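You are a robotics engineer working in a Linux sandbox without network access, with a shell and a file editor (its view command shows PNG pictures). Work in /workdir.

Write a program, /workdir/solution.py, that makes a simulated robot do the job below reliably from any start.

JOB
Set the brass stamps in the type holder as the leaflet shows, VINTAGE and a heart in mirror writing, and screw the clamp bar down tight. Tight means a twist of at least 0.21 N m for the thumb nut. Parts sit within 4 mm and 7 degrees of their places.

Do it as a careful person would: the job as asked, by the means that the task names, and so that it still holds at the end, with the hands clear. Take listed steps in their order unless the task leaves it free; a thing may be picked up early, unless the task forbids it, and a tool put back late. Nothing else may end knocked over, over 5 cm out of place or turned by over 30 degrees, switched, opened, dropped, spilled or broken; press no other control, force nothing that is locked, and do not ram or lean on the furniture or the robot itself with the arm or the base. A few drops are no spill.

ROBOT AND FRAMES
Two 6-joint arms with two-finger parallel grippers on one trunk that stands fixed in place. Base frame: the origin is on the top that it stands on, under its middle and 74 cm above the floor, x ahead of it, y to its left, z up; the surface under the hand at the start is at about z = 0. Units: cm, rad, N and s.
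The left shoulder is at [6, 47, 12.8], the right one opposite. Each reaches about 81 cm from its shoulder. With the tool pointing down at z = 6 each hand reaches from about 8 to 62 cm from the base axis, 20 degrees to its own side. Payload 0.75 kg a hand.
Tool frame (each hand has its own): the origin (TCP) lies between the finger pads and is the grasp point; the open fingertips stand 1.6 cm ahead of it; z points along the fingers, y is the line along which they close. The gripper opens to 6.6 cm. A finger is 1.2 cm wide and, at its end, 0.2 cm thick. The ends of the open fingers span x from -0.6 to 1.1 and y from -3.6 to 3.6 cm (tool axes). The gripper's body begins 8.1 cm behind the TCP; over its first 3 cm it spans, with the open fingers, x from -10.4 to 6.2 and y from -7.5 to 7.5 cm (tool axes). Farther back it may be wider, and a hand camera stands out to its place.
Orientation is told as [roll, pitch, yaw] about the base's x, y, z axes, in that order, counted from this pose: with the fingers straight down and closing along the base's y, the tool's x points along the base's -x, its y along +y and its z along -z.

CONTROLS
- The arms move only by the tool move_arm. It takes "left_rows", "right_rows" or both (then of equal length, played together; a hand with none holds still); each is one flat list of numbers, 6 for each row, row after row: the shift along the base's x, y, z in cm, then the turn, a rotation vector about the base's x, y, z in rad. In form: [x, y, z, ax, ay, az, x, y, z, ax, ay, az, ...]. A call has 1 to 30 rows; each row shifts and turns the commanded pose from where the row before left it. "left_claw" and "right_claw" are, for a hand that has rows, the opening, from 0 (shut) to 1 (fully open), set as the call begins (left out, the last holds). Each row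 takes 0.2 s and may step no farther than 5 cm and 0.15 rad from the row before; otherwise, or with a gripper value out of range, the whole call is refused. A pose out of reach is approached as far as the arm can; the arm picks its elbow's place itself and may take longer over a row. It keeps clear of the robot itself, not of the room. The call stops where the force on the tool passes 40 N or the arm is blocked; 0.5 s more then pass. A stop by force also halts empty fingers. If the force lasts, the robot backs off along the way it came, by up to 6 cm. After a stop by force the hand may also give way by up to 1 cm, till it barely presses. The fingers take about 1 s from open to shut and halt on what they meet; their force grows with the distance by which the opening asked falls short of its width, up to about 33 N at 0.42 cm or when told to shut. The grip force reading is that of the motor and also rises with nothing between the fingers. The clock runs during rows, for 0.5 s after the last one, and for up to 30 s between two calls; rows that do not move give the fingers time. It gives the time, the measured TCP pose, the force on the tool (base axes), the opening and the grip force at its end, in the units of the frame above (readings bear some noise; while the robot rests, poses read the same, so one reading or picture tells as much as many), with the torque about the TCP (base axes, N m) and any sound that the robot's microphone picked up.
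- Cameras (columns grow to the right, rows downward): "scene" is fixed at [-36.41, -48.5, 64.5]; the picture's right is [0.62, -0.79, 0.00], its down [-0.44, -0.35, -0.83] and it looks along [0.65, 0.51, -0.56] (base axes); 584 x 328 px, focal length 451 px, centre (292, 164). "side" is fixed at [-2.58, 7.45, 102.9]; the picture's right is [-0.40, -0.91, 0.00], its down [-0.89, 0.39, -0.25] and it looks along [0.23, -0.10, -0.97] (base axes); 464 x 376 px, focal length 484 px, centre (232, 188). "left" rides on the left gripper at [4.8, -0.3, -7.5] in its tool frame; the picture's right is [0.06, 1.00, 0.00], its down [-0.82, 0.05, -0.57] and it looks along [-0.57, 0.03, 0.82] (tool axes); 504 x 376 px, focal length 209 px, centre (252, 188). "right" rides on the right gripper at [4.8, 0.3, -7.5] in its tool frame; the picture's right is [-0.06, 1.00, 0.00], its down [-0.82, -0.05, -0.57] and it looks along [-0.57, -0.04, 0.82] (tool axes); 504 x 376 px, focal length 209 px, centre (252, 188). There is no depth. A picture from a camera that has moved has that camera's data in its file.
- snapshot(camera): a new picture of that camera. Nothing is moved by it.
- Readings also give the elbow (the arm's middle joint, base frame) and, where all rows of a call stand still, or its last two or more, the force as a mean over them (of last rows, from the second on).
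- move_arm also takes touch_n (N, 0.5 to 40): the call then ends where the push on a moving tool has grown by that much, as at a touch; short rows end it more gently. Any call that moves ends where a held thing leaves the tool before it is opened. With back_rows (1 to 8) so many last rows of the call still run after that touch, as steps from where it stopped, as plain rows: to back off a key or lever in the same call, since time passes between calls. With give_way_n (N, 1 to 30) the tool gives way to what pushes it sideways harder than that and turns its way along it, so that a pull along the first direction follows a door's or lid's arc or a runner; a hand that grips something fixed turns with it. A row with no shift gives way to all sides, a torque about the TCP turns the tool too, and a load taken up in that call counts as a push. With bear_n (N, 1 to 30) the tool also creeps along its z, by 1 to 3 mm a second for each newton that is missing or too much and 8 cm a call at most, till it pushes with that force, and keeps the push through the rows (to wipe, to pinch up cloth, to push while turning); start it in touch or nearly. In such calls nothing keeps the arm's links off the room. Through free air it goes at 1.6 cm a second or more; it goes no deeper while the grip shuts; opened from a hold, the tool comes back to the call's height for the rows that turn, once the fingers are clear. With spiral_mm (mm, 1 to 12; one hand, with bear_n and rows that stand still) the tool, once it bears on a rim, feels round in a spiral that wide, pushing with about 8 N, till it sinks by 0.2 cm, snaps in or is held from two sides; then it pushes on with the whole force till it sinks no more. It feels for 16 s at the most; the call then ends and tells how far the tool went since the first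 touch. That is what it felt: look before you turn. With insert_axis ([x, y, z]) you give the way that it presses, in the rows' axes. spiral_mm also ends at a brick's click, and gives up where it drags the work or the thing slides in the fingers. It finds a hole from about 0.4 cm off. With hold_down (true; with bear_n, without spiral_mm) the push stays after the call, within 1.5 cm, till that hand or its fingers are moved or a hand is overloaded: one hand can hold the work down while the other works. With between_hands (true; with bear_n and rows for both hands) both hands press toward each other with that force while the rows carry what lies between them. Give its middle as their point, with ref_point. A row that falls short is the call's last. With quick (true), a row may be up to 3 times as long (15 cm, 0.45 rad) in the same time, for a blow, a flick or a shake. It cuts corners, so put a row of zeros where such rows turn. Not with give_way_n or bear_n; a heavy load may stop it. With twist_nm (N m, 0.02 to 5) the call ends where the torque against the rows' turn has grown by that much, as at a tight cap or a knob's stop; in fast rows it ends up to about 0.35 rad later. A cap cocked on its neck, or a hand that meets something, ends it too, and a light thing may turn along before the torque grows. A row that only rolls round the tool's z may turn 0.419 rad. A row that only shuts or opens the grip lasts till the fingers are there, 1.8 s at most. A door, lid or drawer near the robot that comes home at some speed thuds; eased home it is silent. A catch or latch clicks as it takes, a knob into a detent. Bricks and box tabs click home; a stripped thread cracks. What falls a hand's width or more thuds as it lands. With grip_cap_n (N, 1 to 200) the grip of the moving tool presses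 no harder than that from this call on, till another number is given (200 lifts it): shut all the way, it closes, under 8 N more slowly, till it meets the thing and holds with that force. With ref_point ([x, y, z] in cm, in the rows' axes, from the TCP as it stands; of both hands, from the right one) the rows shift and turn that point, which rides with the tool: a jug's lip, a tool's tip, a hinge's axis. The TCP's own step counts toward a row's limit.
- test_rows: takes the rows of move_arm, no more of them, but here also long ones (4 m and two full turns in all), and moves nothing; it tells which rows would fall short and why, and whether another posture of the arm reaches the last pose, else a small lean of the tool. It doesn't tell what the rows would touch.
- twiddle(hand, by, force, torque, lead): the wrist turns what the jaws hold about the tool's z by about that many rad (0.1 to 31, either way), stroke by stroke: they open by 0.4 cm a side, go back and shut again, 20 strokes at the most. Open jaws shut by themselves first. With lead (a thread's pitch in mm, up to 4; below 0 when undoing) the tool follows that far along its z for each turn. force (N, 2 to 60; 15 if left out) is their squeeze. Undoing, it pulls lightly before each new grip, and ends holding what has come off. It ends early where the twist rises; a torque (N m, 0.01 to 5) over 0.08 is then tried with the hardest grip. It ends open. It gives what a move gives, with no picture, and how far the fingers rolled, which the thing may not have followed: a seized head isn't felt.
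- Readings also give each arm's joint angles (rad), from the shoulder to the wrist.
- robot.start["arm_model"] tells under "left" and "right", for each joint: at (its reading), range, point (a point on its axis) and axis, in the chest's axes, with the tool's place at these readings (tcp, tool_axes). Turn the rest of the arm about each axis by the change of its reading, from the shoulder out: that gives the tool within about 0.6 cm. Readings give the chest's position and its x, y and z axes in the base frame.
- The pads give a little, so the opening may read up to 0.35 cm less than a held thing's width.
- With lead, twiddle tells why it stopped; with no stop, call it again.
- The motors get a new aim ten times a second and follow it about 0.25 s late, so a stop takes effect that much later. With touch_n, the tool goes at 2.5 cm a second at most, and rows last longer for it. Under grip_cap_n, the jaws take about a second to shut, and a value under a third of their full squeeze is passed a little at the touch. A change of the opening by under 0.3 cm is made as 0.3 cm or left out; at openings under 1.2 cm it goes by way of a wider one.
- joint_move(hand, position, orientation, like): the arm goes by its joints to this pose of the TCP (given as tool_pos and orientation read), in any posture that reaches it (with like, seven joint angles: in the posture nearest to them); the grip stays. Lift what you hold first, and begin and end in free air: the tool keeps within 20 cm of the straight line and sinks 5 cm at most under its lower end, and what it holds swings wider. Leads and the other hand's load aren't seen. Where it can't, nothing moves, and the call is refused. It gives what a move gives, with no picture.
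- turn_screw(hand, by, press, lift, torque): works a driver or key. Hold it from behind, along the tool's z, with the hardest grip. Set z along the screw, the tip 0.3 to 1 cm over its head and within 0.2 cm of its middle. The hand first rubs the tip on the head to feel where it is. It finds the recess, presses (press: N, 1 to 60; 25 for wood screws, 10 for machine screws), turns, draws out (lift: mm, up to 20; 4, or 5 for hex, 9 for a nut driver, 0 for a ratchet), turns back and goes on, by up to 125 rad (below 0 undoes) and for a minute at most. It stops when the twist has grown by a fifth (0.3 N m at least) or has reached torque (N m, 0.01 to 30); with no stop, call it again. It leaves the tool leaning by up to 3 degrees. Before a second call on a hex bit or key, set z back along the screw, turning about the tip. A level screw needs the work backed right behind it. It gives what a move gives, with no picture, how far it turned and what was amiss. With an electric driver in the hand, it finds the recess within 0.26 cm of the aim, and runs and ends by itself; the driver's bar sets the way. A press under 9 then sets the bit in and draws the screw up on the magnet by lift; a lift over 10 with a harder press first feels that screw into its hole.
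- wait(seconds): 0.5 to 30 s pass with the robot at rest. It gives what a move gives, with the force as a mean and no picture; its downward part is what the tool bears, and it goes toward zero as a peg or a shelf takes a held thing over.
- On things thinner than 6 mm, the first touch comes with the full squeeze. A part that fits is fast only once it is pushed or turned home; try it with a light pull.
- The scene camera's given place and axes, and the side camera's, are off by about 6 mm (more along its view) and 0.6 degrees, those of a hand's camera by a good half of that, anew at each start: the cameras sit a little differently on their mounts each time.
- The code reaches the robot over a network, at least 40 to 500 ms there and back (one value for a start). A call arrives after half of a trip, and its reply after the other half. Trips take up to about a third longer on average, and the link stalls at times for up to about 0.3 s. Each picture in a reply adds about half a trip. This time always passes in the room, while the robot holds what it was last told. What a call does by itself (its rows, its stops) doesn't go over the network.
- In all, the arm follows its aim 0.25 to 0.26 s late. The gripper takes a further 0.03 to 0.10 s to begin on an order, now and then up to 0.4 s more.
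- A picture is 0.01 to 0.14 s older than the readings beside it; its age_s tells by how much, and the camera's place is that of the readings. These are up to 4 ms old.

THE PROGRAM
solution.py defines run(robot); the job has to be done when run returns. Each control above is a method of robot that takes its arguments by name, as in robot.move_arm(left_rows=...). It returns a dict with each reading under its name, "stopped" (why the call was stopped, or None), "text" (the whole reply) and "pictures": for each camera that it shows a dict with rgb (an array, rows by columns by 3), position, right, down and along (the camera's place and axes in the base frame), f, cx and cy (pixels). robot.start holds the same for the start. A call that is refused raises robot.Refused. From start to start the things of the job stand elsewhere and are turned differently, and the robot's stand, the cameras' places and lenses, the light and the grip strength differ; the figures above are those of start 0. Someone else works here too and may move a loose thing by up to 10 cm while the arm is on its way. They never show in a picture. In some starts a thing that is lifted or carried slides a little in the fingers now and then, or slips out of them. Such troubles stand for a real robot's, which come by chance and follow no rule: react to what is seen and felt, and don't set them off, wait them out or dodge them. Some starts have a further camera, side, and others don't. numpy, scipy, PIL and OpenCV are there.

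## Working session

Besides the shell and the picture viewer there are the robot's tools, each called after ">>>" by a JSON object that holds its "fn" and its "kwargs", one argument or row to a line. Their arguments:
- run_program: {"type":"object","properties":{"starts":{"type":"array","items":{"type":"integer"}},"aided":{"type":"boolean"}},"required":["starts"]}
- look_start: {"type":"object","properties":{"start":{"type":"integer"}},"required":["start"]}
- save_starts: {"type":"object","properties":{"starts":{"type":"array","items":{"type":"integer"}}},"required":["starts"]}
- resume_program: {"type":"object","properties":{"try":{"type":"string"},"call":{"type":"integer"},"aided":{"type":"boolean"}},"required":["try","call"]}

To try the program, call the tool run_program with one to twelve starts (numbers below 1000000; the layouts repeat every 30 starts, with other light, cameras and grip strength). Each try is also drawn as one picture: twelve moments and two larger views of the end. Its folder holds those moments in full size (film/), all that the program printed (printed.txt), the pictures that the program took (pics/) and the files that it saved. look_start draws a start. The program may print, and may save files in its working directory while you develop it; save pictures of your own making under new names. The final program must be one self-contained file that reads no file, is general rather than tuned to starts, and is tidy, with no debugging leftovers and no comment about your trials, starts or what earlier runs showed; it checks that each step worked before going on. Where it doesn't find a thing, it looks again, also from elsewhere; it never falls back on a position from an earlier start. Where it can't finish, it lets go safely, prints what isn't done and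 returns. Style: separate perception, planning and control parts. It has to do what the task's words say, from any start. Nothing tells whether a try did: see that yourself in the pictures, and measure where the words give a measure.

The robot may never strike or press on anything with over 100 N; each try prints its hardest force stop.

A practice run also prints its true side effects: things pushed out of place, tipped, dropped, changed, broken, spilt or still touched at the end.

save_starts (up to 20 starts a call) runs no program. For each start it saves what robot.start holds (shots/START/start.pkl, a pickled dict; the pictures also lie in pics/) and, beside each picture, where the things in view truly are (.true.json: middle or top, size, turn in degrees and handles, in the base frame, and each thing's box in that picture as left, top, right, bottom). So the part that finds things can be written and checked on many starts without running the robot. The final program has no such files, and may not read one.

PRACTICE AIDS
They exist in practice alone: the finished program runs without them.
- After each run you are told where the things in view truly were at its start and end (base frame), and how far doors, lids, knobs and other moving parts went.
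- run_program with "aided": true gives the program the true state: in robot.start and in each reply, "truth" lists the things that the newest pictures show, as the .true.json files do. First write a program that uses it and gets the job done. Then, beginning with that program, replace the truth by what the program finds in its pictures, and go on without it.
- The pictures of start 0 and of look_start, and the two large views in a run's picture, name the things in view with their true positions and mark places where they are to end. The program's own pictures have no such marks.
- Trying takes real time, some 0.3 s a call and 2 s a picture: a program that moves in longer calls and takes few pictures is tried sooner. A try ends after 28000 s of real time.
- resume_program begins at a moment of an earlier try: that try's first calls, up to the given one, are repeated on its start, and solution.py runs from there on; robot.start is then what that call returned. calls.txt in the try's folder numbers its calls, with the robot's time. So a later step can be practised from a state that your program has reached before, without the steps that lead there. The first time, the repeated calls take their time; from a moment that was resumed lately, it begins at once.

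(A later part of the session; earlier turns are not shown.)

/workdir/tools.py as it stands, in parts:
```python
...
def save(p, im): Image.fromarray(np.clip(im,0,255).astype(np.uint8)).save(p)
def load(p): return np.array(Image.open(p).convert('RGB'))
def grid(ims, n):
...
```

```bash
cd /workdir && cat tools.py kin.py explib.py vis0.py && ls tmp runs
```

```text
import numpy as np, cv2, pickle, json
from PIL import Image
def up(im, s=2, interp=cv2.INTER_CUBIC):
    return cv2.resize(im,None,fx=s,fy=s,interpolation=interp)
def save(p, im): Image.fromarray(np.clip(im,0,255).astype(np.uint8)).save(p)
def load(p): return np.array(Image.open(p).convert('RGB'))
def grid(ims, n):
    h=max(i.shape[0] for i in ims); w=max(i.shape[1] for i in ims)
    rows=(len(ims)+n-1)//n
    out=np.zeros((rows*h,n*w,3),np.uint8)
    for k,i in enumerate(ims):
        if i.ndim==2: i=np.dstack([i]*3)
        out[k//n*h:k//n*h+i.shape[0],k%n*w:k%n*w+i.shape[1]]=i
    return out
import numpy as np
from scipy.spatial.transform import Rotation as Rot
R0=np.diag([-1.,1.,-1.])
def Rof(rpy): return Rot.from_euler('xyz',rpy).as_matrix()@R0
def rv(w): return Rot.from_rotvec(w).as_matrix()
def lg(R): return Rot.from_matrix(R).as_rotvec()
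J=[0,1,3,4,5,6]
class Kin:
    def __init__(s,start,h):
        m=start['arm_model'][h]; c=np.array([0,0,12.8])
        s.at=np.array(m['at'])[J]; s.pt=np.array(m['point'])[J]+c; s.ax=np.array(m['axis'])[J]; s.ax/=np.linalg.norm(s.ax,axis=1)[:,None]
        s.tcp=np.array(m['tcp'])+c; s.R=Rot.from_matrix(np.array(m['tool_axes']).T).as_matrix(); s.rng=np.array(m['range'])[J]
    def fk(s,q,jac=False):
        R=np.eye(3); t=np.zeros(3); A=[];P=[]
        for i in range(6):
            A.append(R@s.ax[i]); P.append(R@s.pt[i]+t)
            Ri=rv(s.ax[i]*(q[i]-s.at[i])); t=t+R@(s.pt[i]-Ri@s.pt[i]); R=R@Ri
        p=R@s.tcp+t; Rr=R@s.R
        if jac:
            A=np.array(A);P=np.array(P)
            return p,Rr,np.vstack([np.cross(A,p-P).T,A.T])
        return p,Rr
    def ik(s,p,R,q):
        q=np.array(q,float)
        for _ in range(30):
            a,B,Jc=s.fk(q,True); e=np.r_[p-a,lg(R@B.T)]
            d=np.linalg.lstsq(Jc,e,rcond=None)[0]; q+=d/max(1,np.abs(d).max()/0.3)
            if np.abs(d).max()<1e-7: break
        return q
import numpy as np, pickle, time
from kin import *
LOG=[]
class Arm:
    def __init__(s,robot,h):
        s.r=robot; s.h=h; s.last=robot.start; s.K=Kin(robot.start,h)
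        s.p=np.array(robot.start[h+'_tool_pos']); s.R=Rof(robot.start[h+'_orientation'])
    def q(s): return np.array(s.last[s.h+'_joint angles'])[J]
    def ok(s,p,R):
        q=s.q(); p0,R0_=s.p,s.R; w=lg(R@R0_.T)
        for a in np.linspace(0.1,1,10):
            q=s.K.ik(p0+a*(np.array(p)-p0),rv(w*a)@R0_,q)
            if np.linalg.norm(s.K.fk(q)[0]-(p0+a*(np.array(p)-p0)))>0.01 or (q<s.K.rng[:,0]+0.1).any() or (q>s.K.rng[:,1]-0.1).any() or q[2]<0.45: return False
        return True
    def go(s,p,R,claw=None,step=3.0,tag=None,still=0,**kw):
        if np.ndim(R)==1: R=Rof(R)
        p=np.array(p,float)
        d=p-s.p; w=lg(R@s.R.T)
        n=int(max(1,np.ceil(np.linalg.norm(d)/step),np.ceil(np.linalg.norm(w)/0.14)))
        rows=list(np.r_[d/n,w/n])*n+[0]*6*still
        a={s.h+'_rows':[float(x) for x in rows]}
        if claw is not None: a[s.h+'_claw']=claw
        r=s.r.move_arm(**a,**kw); s.p=p; s.R=R; s.last=r
        if 'out of reach' in r['text'] or r['stopped']: print('!!',r['stopped'],[l for l in r['text'].split('\n') if ': [' not in l])
        r=dict(r); r['cmd']=(s.h,p,R); r['tag']=tag
        LOG.append(r)
        return r
    def snap(s,tag=None):
        r=dict(s.r.snapshot(camera=s.h)); r['read']=s.last; r['tag']=tag; r['hand']=s.h; LOG.append(r); return r
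def dump(robot): pickle.dump((robot.start,LOG),open('log.pkl','wb'))
from kin import *; from tools import *
from scipy.optimize import least_squares
from scipy.ndimage import map_coordinates, gaussian_filter
np.set_printoptions(precision=3,suppress=True,linewidth=200)
def T(R=np.eye(3),p=(0,0,0)):
    M=np.eye(4); M[:3,:3]=R; M[:3,3]=p; return M
inv=np.linalg.inv
def ap(M,X): return X@M[:3,:3].T+M[:3,3]
def dT(c): return T(rv(c[3:]),c[:3])
def nominal(h):
    s=1 if h=='left' else -1
    a=np.radians(35); ro=s*0.0596
    B=np.array([[0,1,0],[-np.cos(a),0,-np.sin(a)],[-np.sin(a),0,np.cos(a)]]).T
    Rz=rv([0,0,-ro])
    return T(Rz@B,Rz@np.array([4.8,0,-7.5]))
def mount(h,c):
    M=nominal(h); return T(M[:3,:3]@rv(c[3:]),M[:3,3]+c[:3])
def pr(Y): return 208.9*Y[...,:2]/np.maximum(Y[...,2:],0.3)+[251.5,187.5]
SEG=np.array([[[0.828,0.194,1.561],[1.583,1.812,-2.2]],[[-0.192,0.015,1.331],[-2.215,0.575,-4.141]],[[0.622,-0.002,1.516],[-0.081,-0.009,1.497]]])
def gray(im): return gaussian_filter((im.astype(float).mean(2)/255),0.6)
def search(im,P,N,rad,minc=0.01):
    o=np.arange(-rad,rad+.01,0.5); G=P[:,None]+o[None,:,None]*N[:,None]
    v=map_coordinates(im,[G[...,1],G[...,0]],order=1,mode='nearest'); g=np.gradient(v,axis=1)
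    j=g[:,1:-1].argmax(1)+1; i=np.arange(len(P)); a,b,c=g[i,j-1],g[i,j],g[i,j+1]
    d=o[j]+0.5*np.clip(0.5*(a-c)/np.minimum(a-2*b+c,-1e-9),-.5,.5)
    return d,b,(b>minc)&(b>=a)&(b>=c)
def calib(h,F):
    c=np.zeros(6); sig=np.array([.28,.28,.4,.005,.005,.005])
    for rad in(30,20,10,5,3):
        obs=[]
        for w,im in F:
            for s in(-1,1):
                for k,sg in enumerate(SEG*[1,s,1]+[0,s*w/2,0]):
                    t=np.linspace(0.05,0.95,[14,18,3][k])[:,None]; X=sg[0]+t*(sg[1]-sg[0]); P=pr(ap(inv(mount(h,c)),X)); d=P[-1]-P[0]; d/=np.linalg.norm(d)
                    N=np.tile(np.array([d[1],-d[0]])*s*[1,-1,-1][k],(len(P),1)); e,b,ok=search(im,P,N,rad)
                    obs.append(np.c_[X,P+e[:,None]*N,N][ok])
        O=np.vstack(obs)
        c=least_squares(lambda c:np.r_[((pr(ap(inv(mount(h,c)),O[:,:3]))-O[:,3:5])*O[:,5:]).sum(1),c/sig*0.5],c,loss='cauchy',f_scale=max(rad/8,.4),x_scale=sig).x
    return c
HULL=np.array([[0.85,0,1.6],[-0.3,0,1.6],[0.85,0.25,1.6],[-0.3,0.25,1.6],[1.9,2.6,-3.5],[2.5,0.8,-4.3],[2.5,2.6,-4.3],[2.4,2.6,-5.4],[-2.6,0.6,-5.2],[-2.6,2.6,-5.5],[1.5,2.6,-7],[-2,0.7,-7.5],[1.5,0.7,-7]])
def fmask(M,w):
    m=np.zeros((376,504),np.uint8)
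    for s in(-1,1):
        for idx in([0,1,2,3,4,8,9],[4,5,6,7,8,9,10,11,12]):
            P=pr(ap(inv(M),HULL[idx]*[1,s,1]+[0,s*w/2,0])); cv2.fillConvexPoly(m,cv2.convexHull(P.round().astype(np.int32)),1)
    return cv2.dilate(m,np.ones((7,7),np.uint8))
def hidden(X,c,boxes):
    d=c-X; hid=np.zeros(len(X),bool)
    with np.errstate(divide='ignore',invalid='ignore'):
        for lo,hi in boxes:
            a=(np.array(lo)+0.02-X)/d; b=(np.array(hi)-0.02-X)/d
            t0=np.minimum(a,b).max(1); t1=np.maximum(a,b).min(1); hid|=(t1>np.maximum(t0,0))&(t0<1)
    return hid
runs:
003_start0
004_start0
004_start10

tmp:
a.png
b.png
c.png
c1.py
db.py
db2.py
e1.py
e2.py
fing.pkl
fing.py
fing2.py
g1.py
glyphs.pkl
h0.py
h1.py
left.png
right.png
sc0.png
sc1.png
sc2.png
views.pkl
```

```bash
cd /workdir && cat solution.py && cat tmp/h1.py && cat tmp/g1.py
```

```text
import sys; sys.path.insert(0,'/workdir')
from explib import *
def run(robot):
    rng=np.random.default_rng(1)
    A={h:Arm(robot,h) for h in('left','right')}
    T={t['name']:t for t in robot.start['truth']}
    hc=np.array(T['type holder']['centre'])
    park={'left':[28,42,18],'right':[28,-42,18]}
    for h in A:
        A[h].go(A[h].p*[1,1,0]+[0,0,24],[0,0,0]); A[h].go(park[h],[0,0,0])
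    for h,sg in (('left',1),('right',-1)):
        a=A[h]
        a.go([32,sg*44,8],[0,0.35,0])
        for c in (1,0.85,0.7,0.55,0.4,0.3,0.2,0.0,0.33,1):
            a.go(a.p,a.R,claw=c,still=2); a.snap('finger')
        a.go(park[h],[0,0,0])
        n=0
        for i in range(400):
            p=np.array([hc[0]+rng.uniform(-4,6),hc[1]-4+rng.uniform(-14,14)+sg*4,rng.uniform(8,16)])
            R=Rot.from_euler('z',rng.uniform(-2.6,2.6)).as_matrix()@Rof([rng.uniform(-.15,.15),rng.uniform(-.1,.4),0])
            if not a.ok(p,R): continue
            a.go(p,R); a.snap('view'); n+=1
            if n>=22: break
        R=Rof([0,0,-sg*0.8])
        a.go(a.p,Rof([0,0,0]) if a.ok(a.p,Rof([0,0,0])) else Rof([0,0,-sg*1.0]))
        p0=np.array([hc[0],sg*2,8]); a.go(p0,R,tag='db')
        if h=='right':
            for ax in range(3):
                for d in [0.2]*6+[-0.2]*12+[0.2]*6:
                    p=a.p.copy(); p[ax]+=d; a.go(p,R,tag='db')
            for k in range(4): a.go(a.p,R,still=9,tag='db')
        a.go(a.p+[0,0,10],R); a.go(park[h],[0,0,0])
    dump(robot)
import sys; sys.path.insert(0,'/workdir')
from vis0 import *
names='x0 x1 hw zp ri ro zr rx0 sx mi zm'.split()
D=np.array([-7.6,16.4,3.2,0.8,1.2,2.0,1.6,-1.0,15.2,0.6,0.0])
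def segs(D):
    x0,x1,hw,zp,ri,ro,zr,rx0,sx,mi,zm=D; S=[]
    for s in(-1,1):
        S+=[([x0,s*hw,zp],[x1,s*hw,zp],[0,s,0],40),([rx0,s*ri,zr],[sx,s*ri,zr],[0,-s,0],25),([rx0,s*ro,zr],[x1,s*ro,zr],[0,s,0],25),([rx0,s*ri,zr],[rx0,s*ro,zr],[-1,0,0],2),([x1,s*ro,zp],[x1,s*hw,zp],[1,0,0],3)]
    S+=[([x0,-hw,zp],[x0,-0.8,zp],[-1,0,0],6),([x0,hw,zp],[x0,0.8,zp],[-1,0,0],6),([sx,-ri,zr],[sx,ri,zr],[-1,0,0],5),([x1,-ro,zr],[x1,ro,zr],[1,0,0],6)]
    c=np.array([3.5,3.0,0]); a,b=31-mi,14-mi
    for s in(-1,1): S+=[(c+[-a,s*b,zm],c+[a,s*b,zm],[0,-s,0],60),(c+[s*a,-b,zm],c+[s*a,b,zm],[-s,0,0],28)]
    X=[];Tn=[];O=[];K=[]
    for k,(A,B,o,n) in enumerate(S):
        A=np.array(A);B=np.array(B); t=((np.arange(n)+.5)/n)[:,None]; X.append(A+t*(B-A)); Tn+=[(B-A)/np.linalg.norm(B-A)]*n; O+=[o]*n; K+=[k]*n
    boxes=[([x0,-hw,0],[x1,hw,zp]),([rx0,ri,0],[x1,ro,zr]),([rx0,-ro,0],[x1,-ri,zr]),([sx,-ro,0],[x1,ro,zr])]
    return np.vstack(X),np.array(Tn),np.array(O,float),np.array(K),boxes
views=[]
for run,hy in(('004_start0',5.5),('004_start10',0.5)):
    S,L=pickle.load(open(f'runs/{run}/log.pkl','rb')); H=T(rv([0,0,-np.pi/2]),[21,hy,1.12])
    for h in('right','left'):
        c=calib(h,[(r['read'][h+'_width'],gray(r['pictures'][h]['rgb'])) for r in L if r['tag']=='finger' and r['hand']==h and r['read'][h+'_width']>1]); print(run,h,c)
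        M=mount(h,c); fm=fmask(M,6.6)
        for r in L:
            if r['tag']=='view' and r['hand']==h:
                rd=r['read']; Tt=T(Rof(rd[h+'_orientation']),rd[h+'_tool_pos'])
                views.append(dict(run=run,h=h,M=M,fm=fm,Tt=Tt,H=H,im=gray(r['pictures'][h]['rgb']),rgb=r['pictures'][h]['rgb'],c=np.zeros(6),rd=rd,pic={k:v for k,v in r['pictures'][h].items() if k!='rgb'}))
def cam(v,c): return inv(T(rv(c[3:])@v['Tt'][:3,:3],v['Tt'][:3,3]+c[:3])@v['M'])@v['H']
def geo(v,C,G):
    X,Tn,O,K,boxes=G; Y=ap(C,X); P=pr(Y); d=pr(ap(C,X+0.01*Tn))-P; N=np.c_[d[:,1],-d[:,0]]; N/=np.linalg.norm(N,axis=1)[:,None]+1e-12
    N*=-np.sign(((pr(ap(C,X+0.01*O))-P)*N).sum(1))[:,None]
    ok=(Y[:,2]>1)&(P[:,0]>3)&(P[:,0]<500)&(P[:,1]>3)&(P[:,1]<372); ok[ok]&=v['fm'][P[ok,1].astype(int),P[ok,0].astype(int)]==0
    ok&=~hidden(X,inv(C)[:3,3],boxes)
    return P,N,ok
def meas(v,G,rad,sel=None):
    P,N,ok=geo(v,cam(v,v['c']),G); d,b,o2=search(v['im'],P,N,rad,0.006); ok&=o2
    if sel is not None: ok&=sel
    return np.nonzero(ok)[0],(P+d[:,None]*N)[ok],N[ok]
sig=np.array([1,1,1,.06,.06,.06])
def fit(v,G,rad,sel=None):
    i,Q,N=meas(v,G,rad,sel)
    r=least_squares(lambda c:np.r_[((pr(ap(cam(v,c),G[0][i]))-Q)*N).sum(1),c/sig*.3],v['c'],loss='cauchy',f_scale=max(rad/5,.4),x_scale=sig); v['c']=r.x; v['n']=(np.abs(r.fun)<0.7).mean(); v['J']=r.jac
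    return i,Q,N
G=segs(D); K=G[3]; outer=np.isin(K,[0,5,4,9,10,11])|(K>=14)
for v in views:
    for rad in(25,18,12,8,5): fit(v,G,rad,outer)
print(np.round([v['n'] for v in views],2))
for it,rad in enumerate((8,8,6,5,4,3,2,2,2,2,2,2,2,2)):
    G=segs(D); A=np.zeros((len(D),len(D))); b=np.zeros(len(D)); dG=[(segs(D+1e-3*e)[0]-G[0]) for e in np.eye(len(D))]
    for v in views:
        i,Q,N=fit(v,G,rad,outer if it<3 else None); 
        i,Q,N=meas(v,G,rad)
        f=lambda c,X:((pr(ap(cam(v,c),X))-Q)*N).sum(1); r=f(v['c'],G[0][i]); w=1/np.sqrt(1+(r/max(rad/4,.4))**2)
        Jc=np.array([(f(v['c']+1e-4*e,G[0][i])-r)/1e-4 for e in np.eye(6)]).T*w[:,None]; Jd=np.array([(f(v['c'],(G[0]+d)[i])-r)/1e-3 for d in dG]).T*w[:,None]
        Hc=inv(Jc.T@Jc+np.diag(.1/sig**2)); A+=Jd.T@Jd-Jd.T@Jc@Hc@Jc.T@Jd; b+=Jd.T@(r*w)-Jd.T@Jc@Hc@Jc.T@(r*w)
    A[-1,-1]+=1e8; D=D-np.linalg.solve(A+np.eye(len(D)),b); print(rad,dict(zip(names,D.round(3).tolist())),np.median([v['n'] for v in views]))
G=segs(D); ims=[]
for v in views[::8][:9]:
    P,N,ok=geo(v,cam(v,v['c']),G); o=up(v['rgb'],1.3)
    for p in P[ok]: cv2.circle(o,tuple(((p+.5)*1.3).astype(int).tolist()),1,(255,0,0),-1)
    ims.append(o)
save('tmp/a.png',grid(ims[:6],3))
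pickle.dump([{k:x for k,x in v.items() if k not in('im','rgb','fm')} for v in views],open('tmp/views.pkl','wb'))
import sys; sys.path.insert(0,'/workdir')
from vis0 import *
V=pickle.load(open('tmp/views.pkl','rb')); k=0; items={}
for run in('004_start0','004_start10'):
    S,L=pickle.load(open(f'runs/{run}/log.pkl','rb')); TT=[t for t in S['truth'] if 'stamp' in t['name']]
    for h in('right','left'):
        for r in L:
            if r['tag']=='view' and r['hand']==h:
                v=V[k]; k+=1
                if v['n']<0.93 or np.abs(v['c'][:3]).max()>1.2: continue
                C=T(rv(v['c'][3:])@v['Tt'][:3,:3],v['Tt'][:3,3]+v['c'][:3])@v['M']; fm=fmask(v['M'],6.6)
                for t in TT:
                    O=T(rv([0,0,np.radians(t['yaw'])]),[*t['centre'][:2],1.12+2.3]); g=(np.arange(160)-79.5)/50
                    X=np.stack(np.broadcast_arrays(g[None,:],-g[:,None],0*g[None,:]),-1); Y=ap(inv(C)@O,X); P=pr(Y).astype(np.float32)
                    if Y[...,2].min()<2 or P.min()<0 or P[...,0].max()>503 or P[...,1].max()>375 or cv2.remap(fm,P,None,0)[25:-25,25:-25].any(): continue
                    area=abs(np.linalg.det([P[80,100]-P[80,60],P[100,80]-P[60,80]]))
                    items.setdefault(t['name'],[]).append((area,cv2.remap(r['pictures'][h]['rgb'],P,None,cv2.INTER_CUBIC)))
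ims=[]
for n in items:
    a=sorted(items[n],key=lambda x:-x[0]); print(n,len(a),[round(np.sqrt(x[0])/0.8,1) for x in a[:6]])
for j in range(6):
    for n in items:
        a=sorted(items[n],key=lambda x:-x[0]); ims.append(a[min(j,len(a)-1)][1])
save('tmp/a.png',up(grid(ims,10),1.2)); pickle.dump(items,open('tmp/glyphs.pkl','wb'))
```

View /workdir/start0/pics/000_scene.png

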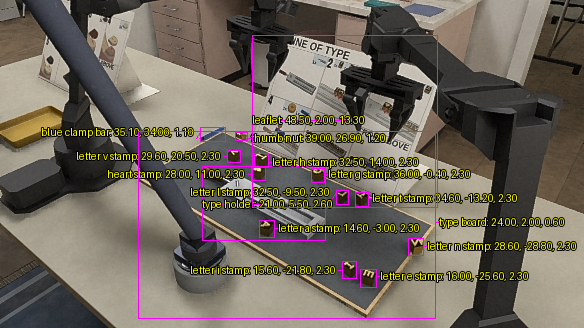

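```bash
cd /workdir && ls runs/003_start0 runs/003_start0/pics | head -80; cat runs/003_start0/calls.txt | head -70; python3 -c "
import pickle
S=pickle.load(open('shots/0/start.pkl','rb'))
print(S.keys())
import json
print(json.load(open('shots/0/'+[f for f in __import__('os').listdir('shots/0') if f.endswith('true.json')][0])) if any(f.endswith('true.json') for f in __import__('os').listdir('shots/0')) else __import__('os').listdir('shots/0/pics'))
"
```

```text
runs/003_start0:
calls.txt
film
film.png
log.pkl
pics
printed.txt
solution.py

runs/003_start0/pics:
000_left.json
000_left.png
000_right.json
000_right.png
000_scene.json
000_scene.png
000_side.json
000_side.png
003_right.json
003_right.png
006_right.json
006_right.png
008_right.json
008_right.png
010_right.json
010_right.png
013_right.json
013_right.png
015_right.json
015_right.png
018_right.json
018_right.png
020_right.json
020_right.png
022_right.json
022_right.png
025_right.json
025_right.png
027_right.json
027_right.png
030_right.json
030_right.png
032_right.json
032_right.png
035_right.json
035_right.png
037_right.json
037_right.png
040_right.json
040_right.png
044_left.json
044_left.png
046_left.json
046_left.png
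049_left.json
049_left.png
051_left.json
051_left.png
1 1.9 s move_arm
2 4.6 s move_arm
3 5.0 s snapshot
4 7.0 s move_arm
5 7.3 s snapshot
6 9.6 s move_arm
7 10.0 s snapshot
8 11.8 s move_arm
9 12.2 s snapshot
10 14.5 s move_arm
11 14.8 s snapshot
12 16.7 s move_arm
13 17.1 s snapshot
14 19.6 s move_arm
15 19.9 s snapshot
16 21.6 s move_arm
17 22.0 s snapshot
18 23.6 s move_arm
19 24.0 s snapshot
20 25.9 s move_arm
21 26.3 s snapshot
22 29.7 s move_arm
23 30.1 s snapshot
24 32.0 s move_arm
25 32.4 s snapshot
26 35.8 s move_arm
27 36.2 s snapshot
28 39.7 s move_arm
29 40.1 s snapshot
30 43.5 s move_arm
31 43.9 s snapshot
32 46.4 s move_arm
33 46.8 s snapshot
34 49.7 s move_arm
35 51.9 s move_arm
36 52.3 s snapshot
37 55.4 s move_arm
38 55.7 s snapshot
39 58.6 s move_arm
40 59.0 s snapshot
41 61.5 s move_arm
42 61.8 s snapshot
dict_keys(['stopped', 'text', 'clock', 'left_tool_pos', 'left_orientation', 'left_wrist_force', 'left_torque', 'left_width', 'left_grasp_force', 'left_joint angles', 'left_elbow', 'right_tool_pos', 'right_orientation', 'right_wrist_force', 'right_torque', 'right_width', 'right_grasp_force', 'right_joint angles', 'right_elbow', 'chest position', 'chest axes', 'pictures', 'arm_model'])
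['000_scene.png', '000_left.json', '000_left.png', '000_side.true.json', '000_scene.json', '000_scene.true.json', '000_right.true.json', '000_right.png', '000_left.true.json', '000_side.json', '000_right.json', '000_side.png']
```

```bash
cd /workdir && python3 -c "
from tools import *
import glob
fs=sorted(glob.glob('runs/003_start0/pics/0*_left.png'))[1:]+sorted(glob.glob('runs/003_start0/pics/0*_right.png'))[1:]
print(fs)
ims=[load(f) for f in fs]
save('tmp/a.png',grid(ims[:12],4))
save('tmp/b.png',grid(ims[12:],4))
"; cat shots/0/pics/000_scene.true.json | head -c 3000
```

```text
['runs/003_start0/pics/044_left.png', 'runs/003_start0/pics/046_left.png', 'runs/003_start0/pics/049_left.png', 'runs/003_start0/pics/051_left.png', 'runs/003_start0/pics/003_right.png', 'runs/003_start0/pics/006_right.png', 'runs/003_start0/pics/008_right.png', 'runs/003_start0/pics/010_right.png', 'runs/003_start0/pics/013_right.png', 'runs/003_start0/pics/015_right.png', 'runs/003_start0/pics/018_right.png', 'runs/003_start0/pics/020_right.png', 'runs/003_start0/pics/022_right.png', 'runs/003_start0/pics/025_right.png', 'runs/003_start0/pics/027_right.png', 'runs/003_start0/pics/030_right.png', 'runs/003_start0/pics/032_right.png', 'runs/003_start0/pics/035_right.png', 'runs/003_start0/pics/037_right.png', 'runs/003_start0/pics/040_right.png']
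{"time_s": 0.0, "things": [{"name": "type holder", "centre": [21.0, 5.5, 2.6], "size": [32.8, 6.4, 3.0], "yaw": -90.0, "tilt": 0, "foot_top_z": [1.1, 4.2], "box": [202, 166, 325, 240]}, {"name": "letter v stamp", "centre": [29.6, 20.5, 2.3], "size": [2.0, 2.2, 2.3], "yaw": -176.0, "tilt": 0, "foot_top_z": [1.1, 3.4], "box": [227, 150, 240, 162]}, {"name": "letter i stamp", "centre": [15.6, -21.8, 2.3], "size": [1.2, 2.2, 2.3], "yaw": -9.0, "tilt": 0, "foot_top_z": [1.1, 3.4], "box": [342, 261, 356, 278]}, {"name": "letter n stamp", "centre": [28.6, -28.8, 2.3], "size": [1.8, 2.2, 2.3], "yaw": 141.0, "tilt": 0, "foot_top_z": [1.1, 3.4], "box": [408, 238, 423, 255]}, {"name": "letter t stamp", "centre": [34.6, -13.2, 2.3], "size": [1.7, 2.2, 2.3], "yaw": 75.0, "tilt": 0, "foot_top_z": [1.1, 3.4], "box": [355, 192, 368, 206]}, {"name": "letter a stamp", "centre": [14.6, -3.0, 2.3], "size": [2.2, 2.2, 2.3], "yaw": -165.0, "tilt": 0, "foot_top_z": [1.1, 3.4], "box": [259, 220, 274, 237]}, {"name": "letter g stamp", "centre": [36.0, -0.4, 2.3], "size": [2.3, 2.2, 2.3], "yaw": -28.0, "tilt": 0, "foot_top_z": [1.1, 3.4], "box": [311, 168, 324, 182]}, {"name": "letter e stamp", "centre": [16.0, -25.6, 2.3], "size": [1.6, 2.2, 2.3], "yaw": 12.0, "tilt": 0, "foot_top_z": [1.1, 3.4], "box": [360, 269, 376, 287]}, {"name": "heart stamp", "centre": [28.0, 11.0, 2.3], "size": [2.5, 2.2, 2.3], "yaw": 102.0, "tilt": 0, "foot_top_z": [1.1, 3.4], "box": [251, 166, 265, 180]}, {"name": "blue clamp bar", "centre": [35.1, 34.0, 1.1], "size": [7.1, 2.2, 1.0], "yaw": 177.0, "tilt": 37, "foot_top_z": [0.0, 2.1], "box": [200, 127, 225, 141]}, {"name": "thumb nut", "centre": [39.0, 26.9, 1.2], "size": [3.0, 3.0, 1.2], "yaw": -171.0, "tilt": 29, "foot_top_z": [-0.1, 2.6], "box": [235, 132, 247, 140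]}, {"name": "letter l stamp", "centre": [32.5, -9.5, 2.3], "size": [1.4, 2.2, 2.3], "yaw": -94.0, "tilt": 0, "foot_top_z": [1.1, 3.4], "box": [336, 190, 348, 204]}, {"name": "letter h stamp", "centre": [32.5, 14.0, 2.3], "size": [2.6, 2.2, 2.3], "yaw": -90.0, "tilt": 0, "foot_top_z": [1.1, 3.4], "box": [254, 153, 268, 167]}, {"name": "leaflet", "centre": [48.5, 2.0, 13.3], "size": [42.0, 19.3, 26.5], "yaw": -90.0, "tilt": 0, "foot_top_z": [0.0, 26.5], "box": [252, 35, 437, 207]}, {"name": "type board", "centre": [24.0, 2.0, 0.6], "size": [62.0, 28.0, 1.1], "yaw": -90.0, "tilt": 0, "foot_top_z": [0.0, 1.1], "box": [138, 131, 435, 318]}]}
```

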